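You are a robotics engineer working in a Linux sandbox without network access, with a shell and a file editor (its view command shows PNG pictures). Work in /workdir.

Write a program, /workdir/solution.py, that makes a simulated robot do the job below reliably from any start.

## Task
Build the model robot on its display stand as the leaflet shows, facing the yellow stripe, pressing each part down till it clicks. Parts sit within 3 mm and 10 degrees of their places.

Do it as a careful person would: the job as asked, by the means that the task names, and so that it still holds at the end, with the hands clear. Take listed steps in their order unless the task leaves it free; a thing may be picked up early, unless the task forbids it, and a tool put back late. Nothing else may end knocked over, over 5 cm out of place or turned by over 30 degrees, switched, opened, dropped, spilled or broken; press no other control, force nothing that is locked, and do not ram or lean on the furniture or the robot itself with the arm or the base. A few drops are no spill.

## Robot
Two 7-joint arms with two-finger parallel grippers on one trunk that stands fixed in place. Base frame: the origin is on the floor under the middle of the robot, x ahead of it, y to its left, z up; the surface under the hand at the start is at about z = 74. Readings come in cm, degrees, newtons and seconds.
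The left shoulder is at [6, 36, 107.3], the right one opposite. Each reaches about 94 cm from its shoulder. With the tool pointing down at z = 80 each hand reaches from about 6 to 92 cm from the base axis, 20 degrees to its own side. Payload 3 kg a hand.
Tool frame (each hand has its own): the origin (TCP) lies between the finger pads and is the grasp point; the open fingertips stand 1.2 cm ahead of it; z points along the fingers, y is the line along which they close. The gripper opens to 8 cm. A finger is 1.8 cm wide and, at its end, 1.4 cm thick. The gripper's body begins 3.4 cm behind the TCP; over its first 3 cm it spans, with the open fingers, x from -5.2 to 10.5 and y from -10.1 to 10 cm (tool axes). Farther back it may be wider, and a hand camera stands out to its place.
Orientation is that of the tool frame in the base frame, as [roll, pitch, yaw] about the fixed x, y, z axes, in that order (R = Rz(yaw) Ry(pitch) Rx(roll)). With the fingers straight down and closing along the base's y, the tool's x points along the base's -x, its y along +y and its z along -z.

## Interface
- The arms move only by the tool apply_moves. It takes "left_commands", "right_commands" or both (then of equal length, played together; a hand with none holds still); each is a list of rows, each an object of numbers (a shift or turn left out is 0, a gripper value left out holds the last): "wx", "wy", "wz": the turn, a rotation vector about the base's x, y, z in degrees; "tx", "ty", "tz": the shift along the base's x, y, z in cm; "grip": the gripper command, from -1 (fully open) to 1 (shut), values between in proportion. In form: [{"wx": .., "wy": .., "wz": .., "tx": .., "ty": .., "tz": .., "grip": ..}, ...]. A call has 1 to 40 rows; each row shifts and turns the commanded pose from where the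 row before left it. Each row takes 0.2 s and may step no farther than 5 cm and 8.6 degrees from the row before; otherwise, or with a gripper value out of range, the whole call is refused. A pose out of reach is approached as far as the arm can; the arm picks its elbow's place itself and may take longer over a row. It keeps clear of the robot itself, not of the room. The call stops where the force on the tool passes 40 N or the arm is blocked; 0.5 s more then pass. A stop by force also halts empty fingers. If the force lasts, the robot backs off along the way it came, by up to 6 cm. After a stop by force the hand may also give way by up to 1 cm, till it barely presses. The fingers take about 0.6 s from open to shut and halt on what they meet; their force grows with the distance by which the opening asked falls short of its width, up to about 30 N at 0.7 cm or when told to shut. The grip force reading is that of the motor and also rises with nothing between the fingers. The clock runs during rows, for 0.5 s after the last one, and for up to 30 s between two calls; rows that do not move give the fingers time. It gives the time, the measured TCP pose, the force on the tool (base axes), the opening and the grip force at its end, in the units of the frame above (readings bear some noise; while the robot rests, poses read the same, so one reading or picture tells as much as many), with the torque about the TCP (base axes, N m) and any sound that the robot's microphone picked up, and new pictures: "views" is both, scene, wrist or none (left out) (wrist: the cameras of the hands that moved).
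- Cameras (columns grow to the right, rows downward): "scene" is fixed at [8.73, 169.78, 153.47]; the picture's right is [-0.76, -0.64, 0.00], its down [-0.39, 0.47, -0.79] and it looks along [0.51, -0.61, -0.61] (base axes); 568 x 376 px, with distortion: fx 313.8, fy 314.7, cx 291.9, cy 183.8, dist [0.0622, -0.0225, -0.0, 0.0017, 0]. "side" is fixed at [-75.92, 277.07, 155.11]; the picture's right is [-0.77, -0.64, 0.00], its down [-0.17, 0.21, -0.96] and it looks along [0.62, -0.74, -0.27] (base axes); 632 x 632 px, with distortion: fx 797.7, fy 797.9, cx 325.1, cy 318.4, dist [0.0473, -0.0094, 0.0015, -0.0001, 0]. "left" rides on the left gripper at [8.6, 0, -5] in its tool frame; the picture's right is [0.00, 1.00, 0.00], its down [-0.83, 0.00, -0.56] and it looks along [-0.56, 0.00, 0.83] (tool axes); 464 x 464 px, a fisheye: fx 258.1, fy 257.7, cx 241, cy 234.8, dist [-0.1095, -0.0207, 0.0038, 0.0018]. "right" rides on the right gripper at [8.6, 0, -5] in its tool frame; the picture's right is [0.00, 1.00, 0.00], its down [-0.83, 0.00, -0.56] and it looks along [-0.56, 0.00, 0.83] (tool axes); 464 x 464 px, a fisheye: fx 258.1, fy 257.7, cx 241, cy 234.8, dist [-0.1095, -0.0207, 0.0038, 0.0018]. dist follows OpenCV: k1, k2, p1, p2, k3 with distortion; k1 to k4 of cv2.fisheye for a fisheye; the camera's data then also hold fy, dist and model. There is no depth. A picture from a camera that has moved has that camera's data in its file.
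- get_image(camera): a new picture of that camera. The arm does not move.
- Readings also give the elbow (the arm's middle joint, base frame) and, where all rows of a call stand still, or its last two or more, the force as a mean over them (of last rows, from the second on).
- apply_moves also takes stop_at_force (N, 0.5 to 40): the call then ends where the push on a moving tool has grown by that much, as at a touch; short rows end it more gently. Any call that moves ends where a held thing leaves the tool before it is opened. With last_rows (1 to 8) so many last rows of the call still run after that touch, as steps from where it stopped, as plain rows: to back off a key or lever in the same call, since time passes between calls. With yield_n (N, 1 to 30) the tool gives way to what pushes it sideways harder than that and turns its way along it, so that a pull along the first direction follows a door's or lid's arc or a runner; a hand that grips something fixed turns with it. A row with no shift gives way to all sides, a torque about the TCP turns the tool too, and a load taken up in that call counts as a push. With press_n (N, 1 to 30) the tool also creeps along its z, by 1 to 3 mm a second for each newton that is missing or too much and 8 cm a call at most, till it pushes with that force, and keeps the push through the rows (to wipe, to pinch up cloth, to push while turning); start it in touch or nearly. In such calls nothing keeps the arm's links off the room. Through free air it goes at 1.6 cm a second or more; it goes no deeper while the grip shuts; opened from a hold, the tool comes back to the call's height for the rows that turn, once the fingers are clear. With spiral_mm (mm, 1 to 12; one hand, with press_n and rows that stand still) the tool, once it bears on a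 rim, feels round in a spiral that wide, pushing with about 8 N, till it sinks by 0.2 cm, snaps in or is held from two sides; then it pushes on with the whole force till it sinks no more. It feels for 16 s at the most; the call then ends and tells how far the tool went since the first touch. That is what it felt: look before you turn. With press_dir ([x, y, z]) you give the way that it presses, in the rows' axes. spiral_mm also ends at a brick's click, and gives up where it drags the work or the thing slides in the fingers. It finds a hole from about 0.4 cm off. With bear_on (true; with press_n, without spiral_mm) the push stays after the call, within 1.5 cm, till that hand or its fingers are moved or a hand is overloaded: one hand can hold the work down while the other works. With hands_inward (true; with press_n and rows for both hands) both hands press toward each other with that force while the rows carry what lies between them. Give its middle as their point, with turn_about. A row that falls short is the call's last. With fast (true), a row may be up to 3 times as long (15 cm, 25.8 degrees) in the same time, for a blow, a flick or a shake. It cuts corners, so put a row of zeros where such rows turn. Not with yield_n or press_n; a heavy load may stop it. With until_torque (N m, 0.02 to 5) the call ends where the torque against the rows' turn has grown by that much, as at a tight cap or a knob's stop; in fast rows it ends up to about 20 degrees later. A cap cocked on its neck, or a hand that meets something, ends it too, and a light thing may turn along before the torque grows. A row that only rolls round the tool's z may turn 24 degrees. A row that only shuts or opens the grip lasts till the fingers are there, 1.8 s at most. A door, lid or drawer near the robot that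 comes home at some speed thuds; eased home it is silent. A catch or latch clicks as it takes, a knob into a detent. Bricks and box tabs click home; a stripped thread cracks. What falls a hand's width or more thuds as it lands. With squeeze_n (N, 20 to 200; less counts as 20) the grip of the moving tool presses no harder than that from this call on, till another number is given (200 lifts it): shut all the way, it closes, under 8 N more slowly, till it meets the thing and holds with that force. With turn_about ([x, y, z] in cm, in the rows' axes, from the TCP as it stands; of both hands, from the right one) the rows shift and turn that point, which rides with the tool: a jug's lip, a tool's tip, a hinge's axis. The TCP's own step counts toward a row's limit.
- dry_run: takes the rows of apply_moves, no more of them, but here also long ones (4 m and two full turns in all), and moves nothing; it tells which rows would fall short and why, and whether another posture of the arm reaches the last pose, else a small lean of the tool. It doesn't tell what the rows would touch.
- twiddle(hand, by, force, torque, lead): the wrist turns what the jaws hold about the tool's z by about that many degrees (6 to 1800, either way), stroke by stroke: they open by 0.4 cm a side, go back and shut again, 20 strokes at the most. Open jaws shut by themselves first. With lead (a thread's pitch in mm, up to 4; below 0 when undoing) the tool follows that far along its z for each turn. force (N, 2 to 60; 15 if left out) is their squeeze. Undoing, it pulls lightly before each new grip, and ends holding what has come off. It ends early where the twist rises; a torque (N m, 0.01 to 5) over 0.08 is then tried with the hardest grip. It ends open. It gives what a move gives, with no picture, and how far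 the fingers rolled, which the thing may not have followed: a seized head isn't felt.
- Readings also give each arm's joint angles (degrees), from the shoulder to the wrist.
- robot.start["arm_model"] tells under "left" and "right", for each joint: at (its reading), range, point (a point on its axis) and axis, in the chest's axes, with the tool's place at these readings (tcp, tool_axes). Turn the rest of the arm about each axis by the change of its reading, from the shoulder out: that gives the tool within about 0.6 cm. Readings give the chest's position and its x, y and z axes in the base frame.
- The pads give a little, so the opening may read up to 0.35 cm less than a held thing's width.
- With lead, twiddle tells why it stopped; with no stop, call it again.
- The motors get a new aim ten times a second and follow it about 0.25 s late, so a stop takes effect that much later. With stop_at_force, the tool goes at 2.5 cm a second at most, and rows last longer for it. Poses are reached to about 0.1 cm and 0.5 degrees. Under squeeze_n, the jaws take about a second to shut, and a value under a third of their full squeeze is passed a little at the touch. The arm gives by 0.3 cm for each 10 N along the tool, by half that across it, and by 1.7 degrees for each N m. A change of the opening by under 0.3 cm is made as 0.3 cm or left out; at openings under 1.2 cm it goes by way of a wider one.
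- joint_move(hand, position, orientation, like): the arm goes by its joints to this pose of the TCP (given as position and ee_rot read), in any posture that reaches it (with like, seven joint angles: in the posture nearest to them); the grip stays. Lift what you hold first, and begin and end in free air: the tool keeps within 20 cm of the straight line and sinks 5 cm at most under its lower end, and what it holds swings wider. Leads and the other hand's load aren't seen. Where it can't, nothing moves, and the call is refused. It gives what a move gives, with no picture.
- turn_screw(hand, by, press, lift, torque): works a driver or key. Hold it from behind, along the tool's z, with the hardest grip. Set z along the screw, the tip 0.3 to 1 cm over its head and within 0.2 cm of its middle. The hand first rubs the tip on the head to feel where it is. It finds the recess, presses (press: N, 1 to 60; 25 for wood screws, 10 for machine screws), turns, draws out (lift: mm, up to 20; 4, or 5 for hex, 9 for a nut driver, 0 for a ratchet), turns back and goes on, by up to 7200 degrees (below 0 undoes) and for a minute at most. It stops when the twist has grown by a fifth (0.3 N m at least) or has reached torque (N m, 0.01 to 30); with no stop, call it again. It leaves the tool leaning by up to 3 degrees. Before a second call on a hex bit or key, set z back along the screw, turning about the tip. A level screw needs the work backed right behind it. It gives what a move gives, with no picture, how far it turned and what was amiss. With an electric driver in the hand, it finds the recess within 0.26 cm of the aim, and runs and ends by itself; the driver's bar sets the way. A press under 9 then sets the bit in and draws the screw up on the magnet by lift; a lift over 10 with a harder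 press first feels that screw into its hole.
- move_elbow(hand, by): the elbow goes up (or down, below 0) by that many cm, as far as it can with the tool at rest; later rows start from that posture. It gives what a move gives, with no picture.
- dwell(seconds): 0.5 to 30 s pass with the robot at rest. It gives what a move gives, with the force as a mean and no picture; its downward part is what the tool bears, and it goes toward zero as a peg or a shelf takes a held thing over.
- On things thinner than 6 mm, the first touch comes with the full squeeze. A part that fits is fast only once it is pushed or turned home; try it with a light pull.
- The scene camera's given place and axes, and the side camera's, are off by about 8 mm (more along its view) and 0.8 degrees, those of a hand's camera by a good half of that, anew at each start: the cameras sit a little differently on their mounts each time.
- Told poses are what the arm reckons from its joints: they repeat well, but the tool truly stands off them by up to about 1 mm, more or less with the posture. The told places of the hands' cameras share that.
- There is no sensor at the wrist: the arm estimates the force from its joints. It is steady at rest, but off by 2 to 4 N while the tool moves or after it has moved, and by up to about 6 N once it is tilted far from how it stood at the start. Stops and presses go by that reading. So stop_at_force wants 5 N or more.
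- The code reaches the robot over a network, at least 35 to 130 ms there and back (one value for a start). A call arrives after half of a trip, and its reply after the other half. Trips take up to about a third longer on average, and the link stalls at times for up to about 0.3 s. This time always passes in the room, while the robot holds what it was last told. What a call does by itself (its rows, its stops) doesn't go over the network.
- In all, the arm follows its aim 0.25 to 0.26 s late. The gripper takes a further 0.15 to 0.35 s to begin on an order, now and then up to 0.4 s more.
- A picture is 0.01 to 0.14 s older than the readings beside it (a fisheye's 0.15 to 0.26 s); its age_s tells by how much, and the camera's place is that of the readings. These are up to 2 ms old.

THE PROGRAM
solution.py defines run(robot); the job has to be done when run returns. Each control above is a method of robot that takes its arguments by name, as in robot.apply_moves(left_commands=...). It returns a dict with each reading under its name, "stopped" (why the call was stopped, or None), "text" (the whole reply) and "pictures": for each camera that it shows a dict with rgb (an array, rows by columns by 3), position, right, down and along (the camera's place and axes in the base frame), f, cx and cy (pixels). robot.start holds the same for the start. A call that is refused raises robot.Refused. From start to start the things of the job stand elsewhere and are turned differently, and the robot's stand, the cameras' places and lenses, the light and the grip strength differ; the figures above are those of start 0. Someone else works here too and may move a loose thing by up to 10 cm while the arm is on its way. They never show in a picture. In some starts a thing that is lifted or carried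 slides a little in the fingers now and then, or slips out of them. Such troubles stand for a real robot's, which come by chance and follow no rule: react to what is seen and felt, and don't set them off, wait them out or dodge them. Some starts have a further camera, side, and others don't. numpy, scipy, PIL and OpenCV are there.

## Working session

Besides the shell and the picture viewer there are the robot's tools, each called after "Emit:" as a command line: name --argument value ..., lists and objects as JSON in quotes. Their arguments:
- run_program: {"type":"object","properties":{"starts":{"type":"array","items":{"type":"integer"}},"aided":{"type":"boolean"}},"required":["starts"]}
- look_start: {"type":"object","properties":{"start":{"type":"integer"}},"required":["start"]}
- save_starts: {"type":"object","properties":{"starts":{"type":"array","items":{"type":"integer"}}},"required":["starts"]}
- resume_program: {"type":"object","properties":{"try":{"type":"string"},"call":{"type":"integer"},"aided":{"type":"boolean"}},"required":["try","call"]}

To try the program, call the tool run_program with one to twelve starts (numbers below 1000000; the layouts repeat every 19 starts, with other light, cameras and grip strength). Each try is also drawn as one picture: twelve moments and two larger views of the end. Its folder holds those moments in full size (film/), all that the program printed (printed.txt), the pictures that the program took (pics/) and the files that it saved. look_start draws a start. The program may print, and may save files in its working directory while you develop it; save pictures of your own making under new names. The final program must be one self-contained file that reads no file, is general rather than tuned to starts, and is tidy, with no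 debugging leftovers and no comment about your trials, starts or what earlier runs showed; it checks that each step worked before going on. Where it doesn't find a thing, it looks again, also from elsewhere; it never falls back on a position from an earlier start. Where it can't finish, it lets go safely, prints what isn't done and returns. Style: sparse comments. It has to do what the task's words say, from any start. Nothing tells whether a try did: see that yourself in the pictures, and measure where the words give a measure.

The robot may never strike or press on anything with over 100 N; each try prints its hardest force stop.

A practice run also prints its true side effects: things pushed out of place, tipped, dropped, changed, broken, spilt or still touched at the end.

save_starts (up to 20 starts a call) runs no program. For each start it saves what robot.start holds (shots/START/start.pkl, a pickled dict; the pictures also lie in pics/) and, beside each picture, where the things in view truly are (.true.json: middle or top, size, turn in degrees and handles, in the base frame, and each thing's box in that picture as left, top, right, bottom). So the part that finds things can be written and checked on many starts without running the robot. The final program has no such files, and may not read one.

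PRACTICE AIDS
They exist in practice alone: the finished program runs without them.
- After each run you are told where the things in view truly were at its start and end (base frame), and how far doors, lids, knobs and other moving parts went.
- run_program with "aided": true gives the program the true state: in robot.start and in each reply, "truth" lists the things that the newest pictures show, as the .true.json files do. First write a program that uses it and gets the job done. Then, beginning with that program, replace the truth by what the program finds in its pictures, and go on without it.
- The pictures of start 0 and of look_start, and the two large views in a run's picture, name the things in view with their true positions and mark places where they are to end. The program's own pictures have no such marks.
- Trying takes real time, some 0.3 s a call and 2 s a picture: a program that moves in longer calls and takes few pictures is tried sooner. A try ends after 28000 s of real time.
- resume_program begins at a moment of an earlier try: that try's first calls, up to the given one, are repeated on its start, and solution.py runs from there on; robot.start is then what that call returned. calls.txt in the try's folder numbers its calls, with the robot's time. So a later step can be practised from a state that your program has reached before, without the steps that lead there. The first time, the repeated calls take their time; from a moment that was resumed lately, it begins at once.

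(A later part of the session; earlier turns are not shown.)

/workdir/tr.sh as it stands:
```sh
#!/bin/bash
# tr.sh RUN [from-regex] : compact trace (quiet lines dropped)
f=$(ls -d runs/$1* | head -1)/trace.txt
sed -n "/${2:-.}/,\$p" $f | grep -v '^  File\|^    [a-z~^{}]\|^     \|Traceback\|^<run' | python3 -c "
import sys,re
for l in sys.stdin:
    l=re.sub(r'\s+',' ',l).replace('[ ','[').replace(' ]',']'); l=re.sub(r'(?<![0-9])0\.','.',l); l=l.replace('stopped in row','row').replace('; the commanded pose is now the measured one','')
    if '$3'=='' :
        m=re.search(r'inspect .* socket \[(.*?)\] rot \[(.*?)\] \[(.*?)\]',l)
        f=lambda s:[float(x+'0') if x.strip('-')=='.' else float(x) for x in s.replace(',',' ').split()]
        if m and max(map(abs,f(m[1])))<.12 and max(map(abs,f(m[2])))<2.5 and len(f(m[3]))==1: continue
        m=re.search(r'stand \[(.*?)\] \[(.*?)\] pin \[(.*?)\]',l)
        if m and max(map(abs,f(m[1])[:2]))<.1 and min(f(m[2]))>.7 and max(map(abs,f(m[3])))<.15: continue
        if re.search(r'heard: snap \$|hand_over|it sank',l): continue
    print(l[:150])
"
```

Emit:
run_program --starts '[38,39,40,41,42,43,44,45,46,47]' --aided true

```text
start 38: the program ran to its end; ended at 1315 s after 1005 calls; force stops 0; side effects: none; picture: runs/019_start38/film.png
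truly, at the start (base frame, cm): red trimmed leg middle [65.3, 12.2, 76.4], turned 19.0 degrees; green trimmed leg middle [62.1, -36.5, 76.3], turned -95.0 degrees; robot waist middle [63.6, 20.7, 76.0], turned -170.0 degrees; robot chest middle [66.9, 31.1, 77.3], turned 91.0 degrees; robot backpack middle [71.8, 40.7, 75.8], turned -78.0 degrees; red trimmed arm middle [51.7, 1.8, 76.7], turned 107.0 degrees; red shoulder guard middle [50.6, 34.2, 75.4], turned -64.0 degrees; green trimmed arm middle [74.8, -33.4, 75.9], turned -7.0 degrees; green shoulder guard middle [71.9, -14.4, 75.6], turned -109.0 degrees; robot head middle [50.4, -24.4, 76.1], turned -23.0 degrees; yellow beacon middle [74.9, -25.0, 75.5], turned -22.0 degrees; robot shield middle [64.0, -30.0, 75.9], turned 102.0 degrees; robot mallet middle [57.4, -37.7, 75.6], turned 41.0 degrees; robot leaflet middle [87.9, -23.0, 87.3], turned -90.0 degrees; calculator clear button middle [79.1, 19.1, 75.6], slid to -0.0 (shut 0.0, open 0.2); calculator zero button middle [79.1, 16.4, 75.6], slid to -0.0 (shut 0.0, open 0.2)
truly, at the end (base frame, cm): red trimmed leg middle [72.5, 1.8, 81.0], turned -93.0 degrees; green trimmed leg middle [72.3, -2.8, 81.0], turned -93.0 degrees; robot waist middle [71.9, -0.5, 85.3], turned -92.0 degrees; robot chest middle [72.1, -0.5, 88.5], turned -92.0 degrees; robot backpack middle [64.1, -21.0, 77.1], turned 30.0 degrees; red trimmed arm middle [51.2, 1.9, 76.7], turned 107.0 degrees; red shoulder guard middle [50.1, 34.2, 75.3], turned -68.0 degrees; green trimmed arm middle [74.7, -33.5, 75.9], turned -5.0 degrees; green shoulder guard middle [71.5, -14.4, 75.6], turned -109.0 degrees; robot head middle [49.9, -24.4, 76.1], turned -18.0 degrees; yellow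 beacon middle [74.5, -25.1, 75.6], turned -22.0 degrees; robot shield middle [63.6, -30.0, 75.9], turned 102.0 degrees; robot mallet middle [57.0, -37.7, 75.6], turned 41.0 degrees; spares drawer middle [63.1, -70.4, 102.4], slid to 0.0 (shut 0.0, open 9.5); wind-up radio crank middle [70.5, 58.6, 83.9], turned to -0.0 degrees (shut 0.0, open 360.0); cells drawer middle [63.1, -70.4, 114.2], slid to -0.0 (shut 0.0, open 9.5)
truly, parts that move: calculator clear button slides from 0 (shut) to 2 (open) mm: -0 at the start, -0 to -0 on the way, -0 at the end; calculator zero button slides from 0 (shut) to 2 (open) mm: -0 at the start, -0 to -0 on the way, -0 at the end; washers drawer slides from 0 (shut) to 95 (open) mm: 0 at the start, 0 to 0 on the way, 0 at the end; cells drawer slides from 0 (shut) to 95 (open) mm: -0 at the start, -0 to -0 on the way, -0 at the end; calculator plus button slides from 0 (shut) to 2 (open) mm: -0 at the start, -0 to -0 on the way, -0 at the end; calculator equals button slides from 0 (shut) to 2 (open) mm: -0 at the start, -0 to -0 on the way, -0 at the end; wind-up radio crank turns from 0 (shut) to 360 (open) degrees: -0 at the start, -0 to -0 on the way, -0 at the end; top desk drawer slides from 0 (shut) to 364 (open) mm: 0 at the start, 0 to 0 on the way, 0 at the end
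Cannot go on: the backpack could not be fitted (the stand is not where it was).
Not fitted: backpack, green arm, red arm, head, beacon, green guard, red guard, shield, mallet.
built 4 calls 1005 pictures 89 cpu 106 min 41

start 39: the program ran to its end; ended at 4882 s after 4394 calls; force stops 0; side effects: none; picture: runs/019_start39/film.png
truly, at the start (base frame, cm): red trimmed leg middle [46.2, 24.5, 76.4], turned -105.0 degrees; green trimmed leg middle [52.6, -3.0, 76.3], turned -10.0 degrees; robot waist middle [66.4, 22.3, 76.0], turned -96.0 degrees; robot chest middle [55.3, 18.5, 77.3], turned -156.0 degrees; robot backpack middle [51.2, 44.0, 75.8], turned 23.0 degrees; red trimmed arm middle [48.1, 9.5, 76.7], turned 98.0 degrees; red shoulder guard middle [57.0, 36.3, 75.6], turned 27.0 degrees; green trimmed arm middle [56.8, -11.3, 76.2], turned 171.0 degrees; green shoulder guard middle [46.1, -17.1, 75.5], turned 105.0 degrees; robot head middle [67.9, -30.2, 76.4], turned 97.0 degrees; yellow beacon middle [69.4, -20.6, 75.5], turned 56.0 degrees; robot shield middle [46.4, -25.7, 75.9], turned 128.0 degrees; robot mallet middle [49.1, -35.1, 75.6], turned -140.0 degrees; calculator clear button middle [74.1, 24.1, 75.6], slid to -0.0 (shut 0.0, open 0.2); calculator zero button middle [74.1, 21.4, 75.6], slid to -0.0 (shut 0.0, open 0.2); calculator equals button middle [74.1, 18.7, 75.6], slid to -0.0 (shut 0.0, open 0.2)
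truly, at the end (base frame, cm): red trimmed leg middle [63.1, 7.2, 80.0], turned -91.0 degrees; green trimmed leg middle [63.0, 2.6, 80.0], turned -91.0 degrees; robot waist middle [63.5, 4.9, 84.2], turned -90.0 degrees; robot chest middle [64.4, 4.8, 87.3], turned -90.0 degrees; robot backpack middle [66.4, 4.8, 88.4], turned -90.0 degrees; red trimmed arm middle [61.4, 9.6, 86.1], turned -91.0 degrees; red shoulder guard middle [63.6, 10.2, 89.5], turned -90.0 degrees; green trimmed arm middle [61.4, 0.2, 86.1], turned -90.0 degrees; green shoulder guard middle [63.6, -0.4, 89.5], turned 89.0 degrees; robot head middle [63.6, 4.9, 90.7], turned -91.0 degrees; yellow beacon middle [63.6, 4.9, 92.7], turned -111.0 degrees; robot shield middle [58.5, -0.6, 84.5], turned -93.0 degrees; robot mallet middle [59.0, 10.4, 87.3], turned 89.0 degrees; spares drawer middle [58.1, -65.4, 102.4], slid to 0.0 (shut 0.0, open 9.5); washers drawer middle [58.1, -65.4, 108.3], slid to 0.0 (shut 0.0, open 9.5); wind-up radio crank middle [66.4, 62.0, 83.9], turned to -0.0 degrees (shut 0.0, open 360.0)
truly, parts that move: calculator clear button slides from 0 (shut) to 2 (open) mm: -0 at the start, -0 to -0 on the way, -0 at the end; calculator zero button slides from 0 (shut) to 2 (open) mm: -0 at the start, -0 to -0 on the way, -0 at the end; calculator equals button slides from 0 (shut) to 2 (open) mm: -0 at the start, -0 to -0 on the way, -0 at the end; spares drawer slides from 0 (shut) to 95 (open) mm: 0 at the start, 0 to 0 on the way, 0 at the end; washers drawer slides from 0 (shut) to 95 (open) mm: 0 at the start, 0 to 0 on the way, 0 at the end; cells drawer slides from 0 (shut) to 95 (open) mm: -0 at the start, -0 to -0 on the way, -0 at the end; calculator plus button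 slides from 0 (shut) to 2 (open) mm: -0 at the start, -0 to -0 on the way, -0 at the end; wind-up radio crank turns from 0 (shut) to 360 (open) degrees: -0 at the start, -0 to -0 on the way, -0 at the end
All parts are on the model.
built 13 calls 4394 pictures 195 cpu 291 min 179

start 40: the program ran to its end; ended at 1733 s after 1441 calls; force stops 0; side effects: none; picture: runs/019_start40/film.png
truly, at the start (base frame, cm): red trimmed leg middle [64.3, 17.6, 76.4], turned -72.0 degrees; green trimmed leg middle [72.4, -23.6, 76.3], turned 70.0 degrees; robot waist middle [61.2, 26.5, 76.0], turned 133.0 degrees; robot chest middle [74.4, 15.3, 77.3], turned -53.0 degrees; robot backpack middle [61.0, 40.5, 75.8], turned 118.0 degrees; red trimmed arm middle [57.2, 5.1, 76.7], turned 101.0 degrees; red shoulder guard middle [76.1, 34.9, 75.6], turned 81.0 degrees; green trimmed arm middle [72.6, -15.7, 76.2], turned 84.0 degrees; green shoulder guard middle [76.4, -44.5, 75.4], turned -117.0 degrees; robot head middle [62.1, -36.7, 76.4], turned 173.0 degrees; yellow beacon middle [82.3, -33.5, 74.8], turned -16.0 degrees; robot shield middle [75.1, -31.5, 75.9], turned 81.0 degrees; robot mallet middle [60.8, -10.4, 75.6], turned -85.0 degrees; blue craft board middle [68.5, 0.0, 76.2], turned -90.0 degrees; display stand middle [72.0, 0.0, 75.8], turned -90.0 degrees; wind-up radio crank middle [76.1, 56.6, 83.9], turned to -0.0 degrees (shut 0.0, open 360.0)
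truly, at the end (base frame, cm): red trimmed leg middle [71.6, 2.3, 80.0], turned -88.0 degrees; green trimmed leg middle [71.7, -2.3, 80.0], turned -88.0 degrees; robot waist middle [80.6, -0.6, 78.8], turned -99.0 degrees; robot chest middle [82.7, -1.1, 76.5], turned -98.0 degrees; robot backpack middle [61.6, -21.0, 77.1], turned -89.0 degrees; red trimmed arm middle [57.0, 5.2, 76.7], turned 101.0 degrees; red shoulder guard middle [76.0, 34.9, 75.6], turned 81.0 degrees; green trimmed arm middle [72.5, -15.7, 76.2], turned 84.0 degrees; green shoulder guard middle [76.3, -45.0, 75.3], turned -109.0 degrees; robot head middle [62.0, -36.7, 76.4], turned 173.0 degrees; yellow beacon middle [82.4, -33.5, 74.7], turned -15.0 degrees; robot shield middle [75.0, -31.5, 75.9], turned 81.0 degrees; robot mallet middle [60.7, -10.5, 75.6], turned -85.0 degrees; spares drawer middle [68.1, -70.4, 102.4], slid to 0.0 (shut 0.0, open 9.5); wind-up radio crank middle [76.1, 56.6, 83.9], turned to -0.0 degrees (shut 0.0, open 360.0); washers drawer middle [68.1, -70.4, 108.3], slid to 0.0 (shut 0.0, open 9.5)
truly, parts that move: wind-up radio crank turns from 0 (shut) to 360 (open) degrees: -0 at the start, -0 to -0 on the way, -0 at the end; washers drawer slides from 0 (shut) to 95 (open) mm: 0 at the start, 0 to 0 on the way, 0 at the end; cells drawer slides from 0 (shut) to 95 (open) mm: -0 at the start, -0 to -0 on the way, -0 at the end; calculator plus button slides from 0 (shut) to 2 (open) mm: -0 at the start, -0 to -0 on the way, -0 at the end; calculator clear button slides from 0 (shut) to 2 (open) mm: -0 at the start, -0 to -0 on the way, -0 at the end; calculator zero button slides from 0 (shut) to 2 (open) mm: -0 at the start, -0 to -0 on the way, -0 at the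 end; calculator equals button slides from 0 (shut) to 2 (open) mm: -0 at the start, -0 to -0 on the way, -0 at the end; right pencil drawer slides from 0 (shut) to 300 (open) mm: 0 at the start, 0 to 0 on the way, 0 at the end
Cannot go on: the backpack could not be fitted (the left hand finds no place to look from).
Not fitted: backpack, green arm, red arm, head, beacon, green guard, red guard, shield, mallet.
built 4 calls 1441 pictures 109 cpu 125 min 53

start 41: the program ran to its end; ended at 1326 s after 1069 calls; force stops 0; side effects: none; picture: runs/019_start41/film.png
truly, at the start (base frame, cm): red trimmed leg middle [58.0, -2.7, 76.4], turned -139.0 degrees; green trimmed leg middle [78.1, -36.2, 76.3], turned -129.0 degrees; robot waist middle [65.1, 7.8, 76.0], turned 161.0 degrees; robot chest middle [74.7, 15.1, 77.3], turned -86.0 degrees; robot backpack middle [58.4, 32.0, 75.8], turned -154.0 degrees; red trimmed arm middle [78.3, 4.3, 76.7], turned 47.0 degrees; red shoulder guard middle [61.7, 20.1, 75.6], turned 17.0 degrees; green trimmed arm middle [62.7, -32.5, 76.2], turned -108.0 degrees; green shoulder guard middle [69.5, -28.7, 75.6], turned 174.0 degrees; robot head middle [67.7, -52.8, 76.4], turned 109.0 degrees; yellow beacon middle [67.4, -46.3, 75.5], turned -12.0 degrees; robot shield middle [67.8, -38.7, 75.9], turned -145.0 degrees; robot mallet middle [69.6, -21.5, 75.6], turned 89.0 degrees; blue craft board middle [68.5, -10.0, 76.2], turned -90.0 degrees; display stand middle [72.0, -10.0, 75.8], turned -90.0 degrees; robot leaflet middle [92.9, -33.0, 87.3], turned -90.0 degrees
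truly, at the end (base frame, cm): red trimmed leg middle [74.5, -8.2, 80.0], turned -91.0 degrees; green trimmed leg middle [74.4, -12.8, 80.0], turned -92.0 degrees; robot waist middle [74.9, -10.5, 84.2], turned -92.0 degrees; robot chest middle [75.8, -10.5, 87.3], turned -92.0 degrees; robot backpack middle [69.6, 3.0, 77.1], turned 150.0 degrees; red trimmed arm middle [78.0, 4.3, 76.7], turned 46.0 degrees; red shoulder guard middle [61.4, 20.1, 75.6], turned 17.0 degrees; green trimmed arm middle [62.4, -32.6, 76.2], turned -108.0 degrees; green shoulder guard middle [69.2, -28.7, 75.6], turned 174.0 degrees; robot head middle [67.4, -52.8, 76.4], turned 109.0 degrees; yellow beacon middle [67.1, -46.4, 75.6], turned -12.0 degrees; robot shield middle [67.5, -38.7, 75.9], turned -145.0 degrees; robot mallet middle [69.3, -21.4, 75.6], turned 89.0 degrees; wind-up radio crank middle [75.3, 45.4, 83.9], turned to -0.0 degrees (shut 0.0, open 360.0); spares drawer middle [68.1, -80.4, 102.4], slid to 0.0 (shut 0.0, open 9.5); washers drawer middle [68.1, -80.4, 108.3], slid to 0.0 (shut 0.0, open 9.5)
truly, parts that move: spares drawer slides from 0 (shut) to 95 (open) mm: 0 at the start, 0 to 0 on the way, 0 at the end; washers drawer slides from 0 (shut) to 95 (open) mm: 0 at the start, 0 to 0 on the way, 0 at the end; cells drawer slides from 0 (shut) to 95 (open) mm: -0 at the start, -0 to -0 on the way, -0 at the end; calculator plus button slides from 0 (shut) to 2 (open) mm: -0 at the start, -0 to -0 on the way, -0 at the end; calculator clear button slides from 0 (shut) to 2 (open) mm: -0 at the start, -0 to -0 on the way, -0 at the end; calculator zero button slides from 0 (shut) to 2 (open) mm: -0 at the start, -0 to -0 on the way, -0 at the end; calculator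 equals button slides from 0 (shut) to 2 (open) mm: -0 at the start, -0 to -0 on the way, -0 at the end; wind-up radio crank turns from 0 (shut) to 360 (open) degrees: -0 at the start, -0 to -0 on the way, -0 at the end
Cannot go on: the backpack could not be fitted (the stand is not where it was).
Not fitted: backpack, green arm, red arm, head, beacon, green guard, red guard, shield, mallet.
built 4 calls 1069 pictures 89 cpu 100 min 41

start 42: the program ran to its end; ended at 1543 s after 1315 calls; force stops 0; side effects: none; picture: runs/019_start42/film.png
truly, at the start (base frame, cm): red trimmed leg middle [58.3, 8.7, 76.4], turned 14.0 degrees; green trimmed leg middle [57.1, -35.7, 76.3], turned 86.0 degrees; robot waist middle [56.8, 18.8, 76.0], turned 174.0 degrees; robot chest middle [71.0, 18.9, 77.3], turned -178.0 degrees; robot backpack middle [70.4, 32.1, 75.8], turned -11.0 degrees; red trimmed arm middle [75.8, 12.7, 76.7], turned 51.0 degrees; red shoulder guard middle [57.2, 26.6, 75.6], turned -103.0 degrees; green trimmed arm middle [67.4, -17.8, 76.2], turned -89.0 degrees; green shoulder guard middle [73.3, -50.1, 75.3], turned -7.0 degrees; robot head middle [79.2, -34.9, 76.4], turned 167.0 degrees; yellow beacon middle [68.3, -26.6, 75.5], turned -73.0 degrees; robot shield middle [67.5, -42.8, 75.9], turned -127.0 degrees; robot mallet middle [69.9, -36.9, 75.6], turned -100.0 degrees; blue craft board middle [68.5, -5.0, 76.2], turned -90.0 degrees; display stand middle [72.0, -5.0, 75.8], turned -90.0 degrees; robot leaflet middle [92.9, -28.0, 87.3], turned -90.0 degrees
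truly, at the end (base frame, cm): red trimmed leg middle [73.6, -3.2, 80.0], turned -92.0 degrees; green trimmed leg middle [73.4, -7.8, 80.0], turned -93.0 degrees; robot waist middle [56.8, -14.2, 78.8], turned 46.0 degrees; robot chest middle [55.8, -12.5, 76.3], turned 46.0 degrees; robot backpack middle [60.5, -10.3, 77.1], turned -119.0 degrees; red trimmed arm middle [75.5, 12.7, 76.7], turned 51.0 degrees; red shoulder guard middle [56.8, 26.6, 75.6], turned -103.0 degrees; green trimmed arm middle [67.0, -17.8, 76.2], turned -89.0 degrees; green shoulder guard middle [73.1, -50.4, 75.2], turned 1.0 degrees; robot head middle [78.8, -34.9, 76.4], turned 167.0 degrees; yellow beacon middle [67.9, -26.5, 75.6], turned -69.0 degrees; robot shield middle [67.2, -42.8, 75.9], turned -127.0 degrees; robot mallet middle [69.5, -37.0, 75.6], turned -100.0 degrees; wind-up radio crank middle [76.7, 50.6, 83.9], turned to -0.0 degrees (shut 0.0, open 360.0); spares drawer middle [68.1, -75.4, 102.4], slid to 0.0 (shut 0.0, open 9.5); washers drawer middle [68.1, -75.4, 108.3], slid to 0.0 (shut 0.0, open 9.5)
truly, parts that move: spares drawer slides from 0 (shut) to 95 (open) mm: 0 at the start, 0 to 0 on the way, 0 at the end; washers drawer slides from 0 (shut) to 95 (open) mm: 0 at the start, 0 to 0 on the way, 0 at the end; corks drawer slides from 0 (shut) to 95 (open) mm: 0 at the start, 0 to 0 on the way, 0 at the end; calculator plus button slides from 0 (shut) to 2 (open) mm: -0 at the start, -0 to -0 on the way, -0 at the end; calculator clear button slides from 0 (shut) to 2 (open) mm: -0 at the start, -0 to -0 on the way, -0 at the end; calculator zero button slides from 0 (shut) to 2 (open) mm: -0 at the start, -0 to -0 on the way, -0 at the end; calculator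 equals button slides from 0 (shut) to 2 (open) mm: -0 at the start, -0 to -0 on the way, -0 at the end; wind-up radio crank turns from 0 (shut) to 360 (open) degrees: -0 at the start, -0 to -0 on the way, -0 at the end
Cannot go on: the backpack could not be fitted (the right hand finds no place to look from).
Not fitted: backpack, green arm, red arm, head, beacon, green guard, red guard, shield, mallet.
built 4 calls 1315 pictures 85 cpu 108 min 49

start 43: the program ran to its end; ended at 731 s after 410 calls; force stops 0; side effects: none; picture: runs/019_start43/film.png
truly, at the start (base frame, cm): red trimmed leg middle [65.8, 6.7, 76.4], turned -106.0 degrees; green trimmed leg middle [62.9, -28.7, 76.3], turned 73.0 degrees; robot waist middle [64.3, 16.2, 76.0], turned 18.0 degrees; robot chest middle [69.1, 34.3, 77.3], turned -100.0 degrees; robot backpack middle [65.4, 46.6, 75.8], turned -56.0 degrees; red trimmed arm middle [78.2, 19.4, 78.1], turned -84.0 degrees; red shoulder guard middle [65.7, 24.0, 75.6], turned -155.0 degrees; green trimmed arm middle [78.0, -15.4, 76.2], turned -19.0 degrees; green shoulder guard middle [77.8, -8.7, 75.6], turned 33.0 degrees; robot head middle [68.1, -4.5, 76.4], turned -174.0 degrees; yellow beacon middle [60.1, -25.5, 74.9], turned -138.0 degrees; robot shield middle [84.9, -20.4, 75.9], turned 137.0 degrees; robot mallet middle [64.5, -35.1, 75.6], turned 79.0 degrees; robot leaflet middle [97.9, -18.0, 87.3], turned -90.0 degrees; washers drawer middle [73.1, -65.4, 108.3], slid to 0.0 (shut 0.0, open 9.5); spares drawer middle [73.1, -65.4, 102.4], slid to 0.0 (shut 0.0, open 9.5)
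truly, at the end (base frame, cm): red trimmed leg middle [76.4, 7.3, 80.0], turned -89.0 degrees; green trimmed leg middle [76.5, 2.7, 80.0], turned -90.0 degrees; robot waist middle [77.0, 5.0, 84.2], turned -90.0 degrees; robot chest middle [69.0, 21.3, 78.5], turned -68.0 degrees; robot backpack middle [65.4, 46.6, 75.8], turned -56.0 degrees; red trimmed arm middle [78.2, 19.4, 78.1], turned -84.0 degrees; red shoulder guard middle [65.7, 24.0, 75.6], turned -155.0 degrees; green trimmed arm middle [78.1, -15.4, 76.2], turned -19.0 degrees; green shoulder guard middle [77.8, -8.7, 75.6], turned 33.0 degrees; robot head middle [68.1, -4.5, 76.4], turned -174.0 degrees; yellow beacon middle [60.1, -25.5, 74.9], turned -138.0 degrees; robot shield middle [84.9, -20.5, 75.9], turned 137.0 degrees; robot mallet middle [64.5, -35.1, 75.6], turned 79.0 degrees; wind-up radio crank middle [79.7, 56.1, 83.9], turned to -0.0 degrees (shut 0.0, open 360.0); spares drawer middle [73.1, -65.4, 102.4], slid to 0.0 (shut 0.0, open 9.5); washers drawer middle [73.1, -65.4, 108.3], slid to 0.0 (shut 0.0, open 9.5)
truly, parts that move: washers drawer slides from 0 (shut) to 95 (open) mm: 0 at the start, 0 to 0 on the way, 0 at the end; spares drawer slides from 0 (shut) to 95 (open) mm: 0 at the start, 0 to 0 on the way, 0 at the end; cells drawer slides from 0 (shut) to 95 (open) mm: -0 at the start, -0 to -0 on the way, -0 at the end; calculator plus button slides from 0 (shut) to 2 (open) mm: -0 at the start, -0 to -0 on the way, -0 at the end; calculator clear button slides from 0 (shut) to 2 (open) mm: -0 at the start, -0 to -0 on the way, -0 at the end; calculator zero button slides from 0 (shut) to 2 (open) mm: -0 at the start, -0 to -0 on the way, -0 at the end; calculator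 equals button slides from 0 (shut) to 2 (open) mm: -0 at the start, -0 to -0 on the way, -0 at the end; wind-up radio crank turns from 0 (shut) to 360 (open) degrees: -0 at the start, -0 to -0 on the way, -0 at the end
Cannot go on: the chest is nowhere to be seen.
Not fitted: chest, backpack, green arm, red arm, head, beacon, green guard, red guard, shield, mallet.
built 3 calls 410 pictures 89 cpu 274 min 19

start 44: the program ran to its end; ended at 7856 s after 7101 calls; force stops 0; side effects: none; picture: runs/019_start44/film.png
truly, at the start (base frame, cm): red trimmed leg middle [44.8, -2.1, 76.4], turned 167.0 degrees; green trimmed leg middle [61.6, -39.1, 76.3], turned 77.0 degrees; robot waist middle [51.3, 17.9, 76.0], turned 107.0 degrees; robot chest middle [59.7, 15.1, 77.3], turned -86.0 degrees; robot backpack middle [64.1, 23.1, 75.8], turned -144.0 degrees; red trimmed arm middle [49.2, 8.5, 76.7], turned -116.0 degrees; red shoulder guard middle [42.0, 18.5, 75.6], turned 165.0 degrees; green trimmed arm middle [57.6, -26.9, 76.2], turned 102.0 degrees; green shoulder guard middle [43.5, -30.0, 75.6], turned -154.0 degrees; robot head middle [54.9, -54.9, 76.2], turned -27.0 degrees; yellow beacon middle [66.9, -25.8, 74.7], turned -13.0 degrees; robot shield middle [45.2, -47.8, 75.9], turned -135.0 degrees; robot mallet middle [64.6, -34.2, 75.6], turned -45.0 degrees; blue craft board middle [53.5, -10.0, 76.2], turned -90.0 degrees; calculator clear button middle [69.1, 9.1, 75.6], slid to -0.0 (shut 0.0, open 0.2); display stand middle [57.0, -10.0, 75.8], turned -90.0 degrees
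truly, at the end (base frame, cm): red trimmed leg middle [56.6, -8.0, 80.0], turned -93.0 degrees; green trimmed leg middle [56.5, -12.6, 80.0], turned -92.0 degrees; robot waist middle [57.0, -10.3, 84.2], turned -93.0 degrees; robot chest middle [57.9, -10.4, 87.3], turned -92.0 degrees; robot backpack middle [68.2, -7.9, 75.9], turned 169.0 degrees; red trimmed arm middle [55.1, -5.6, 86.1], turned -93.0 degrees; red shoulder guard middle [41.7, 18.5, 75.6], turned 165.0 degrees; green trimmed arm middle [54.8, -14.9, 86.1], turned -92.0 degrees; green shoulder guard middle [43.2, -30.0, 75.6], turned -154.0 degrees; robot head middle [54.3, -24.3, 76.4], turned -2.0 degrees; yellow beacon middle [66.9, -25.8, 74.7], turned -13.0 degrees; robot shield middle [44.9, -47.8, 75.9], turned -135.0 degrees; robot mallet middle [64.8, -34.8, 75.6], turned -48.0 degrees; wind-up radio crank middle [61.1, 46.2, 83.9], turned to -0.0 degrees (shut 0.0, open 360.0); spares drawer middle [53.1, -80.4, 102.4], slid to 0.0 (shut 0.0, open 9.5); folded glasses middle [50.2, -64.7, 76.1], turned -13.0 degrees
truly, parts that move: calculator clear button slides from 0 (shut) to 2 (open) mm: -0 at the start, -0 to -0 on the way, -0 at the end; spares drawer slides from 0 (shut) to 95 (open) mm: 0 at the start, 0 to 0 on the way, 0 at the end; washers drawer slides from 0 (shut) to 95 (open) mm: 0 at the start, 0 to 0 on the way, 0 at the end; calculator plus button slides from 0 (shut) to 2 (open) mm: -0 at the start, -0 to -0 on the way, -0 at the end; calculator zero button slides from 0 (shut) to 2 (open) mm: -0 at the start, -0 to -0 on the way, -0 at the end; calculator equals button slides from 0 (shut) to 2 (open) mm: -0 at the start, -0 to -0 on the way, -0 at the end; wind-up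 radio crank turns from 0 (shut) to 360 (open) degrees: -0 at the start, -0 to -0 on the way, -0 at the end; wind-up radio mode switch slides from 0 (shut) to 16 (open) mm: 0 at the start, 0 to 0 on the way, 0 at the end
Cannot go on: the head could not be fitted (the head does not find its peg).
Not fitted: head, beacon, green guard, red guard, shield, mallet.
Pressed hard but not heard to click: 1 of the joints.
built 7 calls 7101 pictures 202 cpu 235 min 276

start 45: the program ran to its end; ended at 2742 s after 2075 calls; force stops 0; side effects: none; picture: runs/019_start45/film.png
truly, at the start (base frame, cm): red trimmed leg middle [40.5, -1.4, 75.8], turned 169.0 degrees; green trimmed leg middle [54.8, -22.6, 76.3], turned 23.0 degrees; robot waist middle [61.6, 22.4, 76.0], turned 99.0 degrees; robot chest middle [43.5, 34.5, 77.3], turned 87.0 degrees; robot backpack middle [66.4, 36.1, 75.8], turned 40.0 degrees; red trimmed arm middle [43.3, 8.2, 76.7], turned -139.0 degrees; red shoulder guard middle [52.7, 31.6, 75.6], turned -13.0 degrees; green trimmed arm middle [41.9, -10.7, 75.9], turned 170.0 degrees; green shoulder guard middle [50.8, -13.8, 75.6], turned -79.0 degrees; robot head middle [44.2, -39.8, 76.4], turned 56.0 degrees; yellow beacon middle [43.6, -26.5, 75.5], turned -1.0 degrees; robot shield middle [56.1, -37.3, 75.9], turned 6.0 degrees; robot mallet middle [64.0, -25.0, 75.6], turned -93.0 degrees; calculator clear button middle [69.1, 19.0, 75.6], slid to -0.0 (shut 0.0, open 0.2); calculator zero button middle [69.1, 16.3, 75.6], slid to -0.0 (shut 0.0, open 0.2); calculator one button middle [71.6, 19.0, 75.6], slid to -0.0 (shut 0.0, open 0.2)
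truly, at the end (base frame, cm): red trimmed leg middle [59.8, 1.6, 80.0], turned -92.0 degrees; green trimmed leg middle [59.6, -3.0, 80.0], turned -92.0 degrees; robot waist middle [60.2, -0.7, 84.2], turned -92.0 degrees; robot chest middle [61.0, -0.7, 87.3], turned -92.0 degrees; robot backpack middle [63.1, -0.8, 88.3], turned -92.0 degrees; red trimmed arm middle [58.2, 4.0, 86.1], turned -92.0 degrees; red shoulder guard middle [52.5, 31.6, 75.6], turned -13.0 degrees; green trimmed arm middle [57.9, -5.3, 86.1], turned -92.0 degrees; green shoulder guard middle [50.6, -13.8, 75.6], turned -79.0 degrees; robot head middle [67.7, -4.8, 76.9], turned 87.0 degrees; yellow beacon middle [43.4, -26.5, 75.6], turned -1.0 degrees; robot shield middle [55.9, -37.3, 75.9], turned 6.0 degrees; robot mallet middle [63.7, -25.1, 75.6], turned -93.0 degrees; wind-up radio crank middle [58.5, 55.6, 83.9], turned to -0.0 degrees (shut 0.0, open 360.0); spares drawer middle [53.1, -70.4, 102.4], slid to 0.0 (shut 0.0, open 9.5); washers drawer middle [53.1, -70.4, 108.3], slid to 0.0 (shut 0.0, open 9.5)
truly, parts that move: calculator clear button slides from 0 (shut) to 2 (open) mm: -0 at the start, -0 to -0 on the way, -0 at the end; calculator zero button slides from 0 (shut) to 2 (open) mm: -0 at the start, -0 to -0 on the way, -0 at the end; calculator one button slides from 0 (shut) to 2 (open) mm: -0 at the start, -0 to -0 on the way, -0 at the end; calculator plus button slides from 0 (shut) to 2 (open) mm: -0 at the start, -0 to -0 on the way, -0 at the end; calculator equals button slides from 0 (shut) to 2 (open) mm: -0 at the start, -0 to -0 on the way, -0 at the end; wind-up radio crank turns from 0 (shut) to 360 (open) degrees: -0 at the start, -0 to -0 on the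 way, -0 at the end; wind-up radio mode switch slides from 0 (shut) to 16 (open) mm: 0 at the start, 0 to 0 on the way, 0 at the end; spares drawer slides from 0 (shut) to 95 (open) mm: 0 at the start, 0 to 0 on the way, 0 at the end
Cannot go on: the head could not be fitted (the right hand finds no place to look from).
Not fitted: head, beacon, green guard, red guard, shield, mallet.
built 7 calls 2075 pictures 162 cpu 284 min 90

start 46: the program ran to its end; ended at 1944 s after 1341 calls; force stops 1, the hardest at 44 N; side effects: radio was pushed out of place; phone was pushed out of place; picture: runs/019_start46/film.png
truly, at the start (base frame, cm): red trimmed leg middle [42.9, 2.4, 76.4], turned 28.0 degrees; green trimmed leg middle [54.6, -36.8, 76.3], turned 6.0 degrees; robot waist middle [40.5, -3.7, 75.7], turned 90.0 degrees; robot chest middle [64.0, 17.6, 77.3], turned -58.0 degrees; robot backpack middle [59.4, 32.7, 75.8], turned -101.0 degrees; red trimmed arm middle [51.7, 2.0, 76.7], turned -175.0 degrees; red shoulder guard middle [41.6, 25.5, 75.6], turned -167.0 degrees; green trimmed arm middle [52.9, -24.0, 76.2], turned 4.0 degrees; green shoulder guard middle [57.0, -46.7, 75.6], turned -118.0 degrees; robot head middle [63.7, -49.1, 76.4], turned -179.0 degrees; yellow beacon middle [64.3, -39.6, 75.5], turned 37.0 degrees; robot shield middle [40.9, -32.0, 75.8], turned -116.0 degrees; robot mallet middle [46.8, -46.7, 75.6], turned 59.0 degrees; five hundred yen coin middle [70.5, 18.1, 74.5], turned 0.0 degrees; calculator clear button middle [69.1, 9.0, 75.6], slid to -0.0 (shut 0.0, open 0.2); fifty yen coin middle [71.1, 21.2, 74.5], turned 141.0 degrees
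truly, at the end (base frame, cm): red trimmed leg middle [56.5, -7.6, 80.0], turned -90.0 degrees; green trimmed leg middle [56.5, -12.2, 80.0], turned -89.0 degrees; robot waist middle [56.0, -39.3, 76.0], turned 34.0 degrees; robot chest middle [55.5, -38.6, 79.1], turned 34.0 degrees; robot backpack middle [54.3, -36.9, 80.2], turned 30.0 degrees; red trimmed arm middle [51.4, 2.0, 76.7], turned -175.0 degrees; red shoulder guard middle [41.4, 25.5, 75.6], turned -167.0 degrees; green trimmed arm middle [52.7, -24.0, 76.2], turned 4.0 degrees; green shoulder guard middle [56.8, -46.7, 75.6], turned -118.0 degrees; robot head middle [63.5, -49.1, 76.4], turned -179.0 degrees; yellow beacon middle [64.1, -39.5, 75.6], turned 37.0 degrees; robot shield middle [40.2, -31.9, 75.7], turned -115.0 degrees; robot mallet middle [46.7, -46.6, 75.6], turned 59.0 degrees; spares drawer middle [53.1, -80.4, 102.4], slid to 0.0 (shut 0.0, open 9.5); folded glasses middle [53.0, -62.6, 76.1], turned 14.0 degrees; wind-up radio crank middle [67.5, 42.9, 83.9], turned to -2.4 degrees (shut 0.0, open 360.0)
truly, parts that move: calculator clear button slides from 0 (shut) to 2 (open) mm: -0 at the start, -0 to -0 on the way, -0 at the end; calculator plus button slides from 0 (shut) to 2 (open) mm: -0 at the start, -0 to -0 on the way, -0 at the end; calculator zero button slides from 0 (shut) to 2 (open) mm: -0 at the start, -0 to -0 on the way, -0 at the end; calculator equals button slides from 0 (shut) to 2 (open) mm: -0 at the start, -0 to -0 on the way, -0 at the end; wind-up radio crank turns from 0 (shut) to 360 (open) degrees: -0 at the start, -2.4 to -0 on the way, -2.4 at the end; wind-up radio mode switch slides from 0 (shut) to 16 (open) mm: 0 at the start, 0 to 0 on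 the way, 0 at the end; right pencil drawer slides from 0 (shut) to 300 (open) mm: 0 at the start, 0 to 0 on the way, 0 at the end; left pencil drawer slides from 0 (shut) to 300 (open) mm: 0 at the start, 0 to 0 on the way, 0 at the end
Cannot go on: the backpack could not be fitted (the left hand finds no place to look from).
Not fitted: backpack, green arm, red arm, head, beacon, green guard, red guard, shield, mallet.
built 4 calls 1341 pictures 139 cpu 363 min 58

start 47: the program ran to its end; ended at 8122 s after 7468 calls; force stops 0; side effects: none; picture: runs/019_start47/film.png
truly, at the start (base frame, cm): red trimmed leg middle [53.1, 15.3, 76.4], turned 1.0 degrees; green trimmed leg middle [53.7, -12.2, 76.3], turned -134.0 degrees; robot waist middle [54.2, 25.5, 76.0], turned 179.0 degrees; robot chest middle [63.5, 26.0, 77.3], turned 96.0 degrees; robot backpack middle [54.9, 38.9, 75.8], turned -12.0 degrees; red trimmed arm middle [48.8, 6.2, 76.1], turned 177.0 degrees; red shoulder guard middle [51.9, 30.7, 75.6], turned 41.0 degrees; green trimmed arm middle [62.1, -44.6, 75.9], turned -122.0 degrees; green shoulder guard middle [70.1, -15.2, 75.6], turned -82.0 degrees; robot head middle [52.7, -39.0, 76.4], turned 4.0 degrees; yellow beacon middle [57.1, -23.8, 75.5], turned -49.0 degrees; robot shield middle [70.7, -26.3, 75.9], turned 137.0 degrees; robot mallet middle [63.0, -22.5, 75.6], turned -34.0 degrees; robot leaflet middle [87.9, -23.0, 87.3], turned -90.0 degrees; display stand middle [67.0, 0.0, 75.8], turned -90.0 degrees; blue craft board middle [63.5, 0.0, 76.2], turned -90.0 degrees
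truly, at the end (base frame, cm): red trimmed leg middle [67.2, 2.0, 80.0], turned -90.0 degrees; green trimmed leg middle [67.2, -2.6, 80.0], turned -90.0 degrees; robot waist middle [67.7, -0.3, 84.2], turned -89.0 degrees; robot chest middle [68.5, -0.3, 87.3], turned -89.0 degrees; robot backpack middle [70.6, -0.3, 88.4], turned -88.0 degrees; red trimmed arm middle [65.5, 4.3, 86.1], turned -89.0 degrees; red shoulder guard middle [51.6, 30.7, 75.6], turned 41.0 degrees; green trimmed arm middle [65.6, -5.1, 86.1], turned -89.0 degrees; green shoulder guard middle [69.8, -15.2, 75.6], turned -83.0 degrees; robot head middle [67.7, -0.3, 90.8], turned -89.0 degrees; yellow beacon middle [56.8, -23.8, 75.6], turned -48.0 degrees; robot shield middle [70.4, -26.4, 75.9], turned 137.0 degrees; robot mallet middle [63.1, -22.8, 75.6], turned -34.0 degrees; wind-up radio crank middle [70.8, 57.0, 83.9], turned to -0.0 degrees (shut 0.0, open 360.0); spares drawer middle [63.1, -70.4, 102.4], slid to 0.0 (shut 0.0, open 9.5); wind-up radio mode switch middle [67.4, 58.1, 77.1], slid to 0.0 (shut 0.0, open 1.6)
truly, parts that move: spares drawer slides from 0 (shut) to 95 (open) mm: 0 at the start, 0 to 0 on the way, 0 at the end; corks drawer slides from 0 (shut) to 95 (open) mm: 0 at the start, 0 to 0 on the way, 0 at the end; calculator plus button slides from 0 (shut) to 2 (open) mm: -0 at the start, -0 to -0 on the way, -0 at the end; calculator clear button slides from 0 (shut) to 2 (open) mm: -0 at the start, -0 to -0 on the way, -0 at the end; calculator zero button slides from 0 (shut) to 2 (open) mm: -0 at the start, -0 to -0 on the way, -0 at the end; calculator equals button slides from 0 (shut) to 2 (open) mm: -0 at the start, -0 to -0 on the way, -0 at the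 end; wind-up radio crank turns from 0 (shut) to 360 (open) degrees: -0 at the start, -0 to -0 on the way, -0 at the end; wind-up radio mode switch slides from 0 (shut) to 16 (open) mm: 0 at the start, 0 to 0 on the way, 0 at the end
Cannot go on: the head could not be fitted (None).
Not fitted: beacon, green guard, red guard, shield, mallet.
built 8 calls 7468 pictures 199 cpu 219 min 326
```

```bash
cd /workdir
./tr.sh 019_start38 | cut -c1-135 | head -70
```

```text
[49] search [1, 2, 3, 4, 5, 6, 7, 8, 9, 10, 11, 12, 13, 14] 13 missing [] best 1.25 off {'head': .6} 26s 
[49] GREEN LEG t 80 cpu 41 
[56] search [15, 16] green leg missing [] best .9 off {'green leg': .1} 1s 
[64] seized right close y [.62 .1 6.38] [-1. . -.3] w 1.94 1.92 like [.82] 
[66] inspect right [18] socket [.02 .06 .04] rot [-. .8 -.4] [.62, .28, .12, .34, -.39, -.21, .02] 
[66] plan right seat 6.7 tilt 74 0s 
[93] bear 4 at [.03 .02 .07] F [-. . 5.] n 18 
[105] bear 30 at [-.03 .05 -.05] F [-4. -3. 19.] snap n 12 
[105] rungs .00|-0,0,5 ; -.00|0,-1,8 ; -.00|0,-1,7 ; -.01|-1,1,10 ; -.02|-1,-0,13 ; -.02|-1,-0,13 ; -.03|-2,-1,15 ; -.03|-2,-1,15 ; -.0
[108] RED LEG t 183 cpu 45 
[111] reposture right 20 -> 3 
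[118] search [21, 22] red leg missing [] best .91 off {'red leg': .1} 1s 
[127] seized left close y [.6 -.62 .68] [-1. . -.3] w 4.76 4.81 like [.92] 
[129] plan left pass 5.8 tilt 30 1s 
[141] seized right close y [-.13 -.17 4.36] [.3 . -1.] w 3.25 3.25 like [1.1] 
[148] reposture left 33 -> 1 
[148] plan right seat .8 tilt 15 0s 
[167] bear 4 at [-.02 .01 .21] F [. 1. 6.] n 9 
[174] bear 30 at [-.01 .05 .08] F [-9. -4. 21.] snap n 7 
[174] rungs -.01|1,1,7 ; -.01|-0,1,10 ; -.05|-0,1,11 ; -.05|-1,0,13 ; -.05|-2,0,15 ; -.06|-2,-0,17 ; -.13|-9,-4,21 
[177] WAIST t 293 cpu 53 
[186] search [32, 33] waist missing [] best 1.05 off {'waist': .1} 2s 
[194] seized left close x [. . 2.] [-. -. -1.] w 6.34 6.32 like [1.1] 
[196] plan left seat .4 tilt 1 0s 
[208] bear 4 at [.05 .01 .65] F [-2. . 5.] n 4 
[211] bear 9 at [.06 .02 .64] F [-3. 2. 10.] n 3 
[220] bear 4 at [.08 .03 .7] F [-1. 1. 5.] n 5 
[228] bear 4 at [.1 .12 .74] F [-2. 1. 6.] n 5 
[235] bear 4 at [-.01 .15 .73] F [-2. . 6.] n 5 
[249] bear 4 at [-.03 .03 .15] F [-3. -. 6.] n 10 
[254] bear 30 at [.01 -.02 .04] F [-3. 1. 14.] snap n 5 
[254] rungs -.00|-1,-0,8 ; -.00|-3,-1,10 ; -.01|-2,0,11 ; -.02|-4,0,13 ; -.11|-3,1,14 
[257] CHEST t 392 cpu 59 
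[264] search [38, 39] chest missing [] best 1.0 off {'chest': .1} 1s 
[271] seized left close y [-. -.2 3.5] [. -. -1.] w 3.55 3.51 like [.77] 
[273] inspect left [41] socket [-.04 -.01 -.01] rot [-.3 -.7 .] [.66, .64, .31, .64, .07, -.17, .06] 
[273] plan left seat .6 tilt 1 0s 
[289] bear 4 at [.08 .03 .21] F [-2. 1. 5.] n 9 
[297] bear 30 at [.09 .03 .07] F [-5. 4. 19.] snap n 8 
[297] rungs -.02|-1,0,6 ; -.03|-2,2,9 ; -.04|-3,2,12 ; -.05|-3,2,13 ; -.05|-4,2,15 ; -.06|-4,3,17 ; -.06|-5,3,18 ; -.14|-5,4,19 
[300] BACKPACK t 454 cpu 64 
[307] search [44, 45] backpack missing [] best .83 off {'backpack': .1} 2s 
[314] seized left close x [-. 1.25 .75] [-. -1. .] w 3.74 3.74 like [.82] 
[316] plan left pass 6.8 tilt 60 0s 
[329] seized right close x [. . 3.5] [. -. -1.] w 3.74 3.69 like [.86] 
[335] plan right seat 1.3 tilt 0 0s 
[341] inspect right [54] socket [-.01 .01 .03] rot [. -.5 .1] [.67, .68, .65, .67, .42, .44, .51] 
[353] bear 4 at [.01 .08 .54] F [-. -2. 5.] n 7 
[355] bear 9 at [. .1 .49] F [-1. -1. 11.] n 2 
[365] bear 4 at [.1 .09 .71] F [3. 1. 6.] n 6 
[374] bear 4 at [.02 .09 .72] F [-1. -. 5.] n 5 
[381] bear 4 at [-.05 .11 .7] F [-1. -. 5.] n 5 
[391] bear 4 at [-.12 .06 .74] F [2. -2. 7.] n 6 
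[400] bear 4 at [-.09 .03 .73] F [3. . 5.] n 6 
[409] bear 4 at [.06 -.04 .72] F [1. -1. 6.] n 5 
[419] bear 4 at [.06 .1 .64] F [-. . 7.] n 7 
[422] bear 9 at [.03 .14 .44] F [-. 1. 11.] n 3 
[434] bear 4 at [-. .68 .7] F [7. -. 5.] n 8 
[439] bear 9 at [-. .92 .47] F [4. -1. 10.] n 5 
[454] bear 4 at [-.19 .85 .46] F [6. -1. 6.] n 11 
[456] bear 9 at [-.2 .86 .43] F [4. -2. 10.] n 2 
[468] bear 4 at [-.15 .59 .56] F [9. . 6.] n 8 
[471] bear 9 at [-.18 .69 .45] F [5. -1. 9.] n 3 
[482] bear 4 at [.03 .41 .6] F [9. 1. 5.] n 7 
[486] bear 9 at [.02 .6 .43] F [6. . 10.] n 4 
[498] bear 4 at [.23 .45 .47] F [9. -1. 5.] n 8 
[501] bear 9 at [.23 .53 .4] F [5. -1. 10.] n 3 
[516] bear 4 at [.24 .63 .44] F [6. -1. 5.] n 11 
[518] bear 9 at [.25 .64 .43] F [3. -1. 9.] n 2 
[534] bear 4 at [.07 .92 .45] F [7. -1. 5.] n 12 
```

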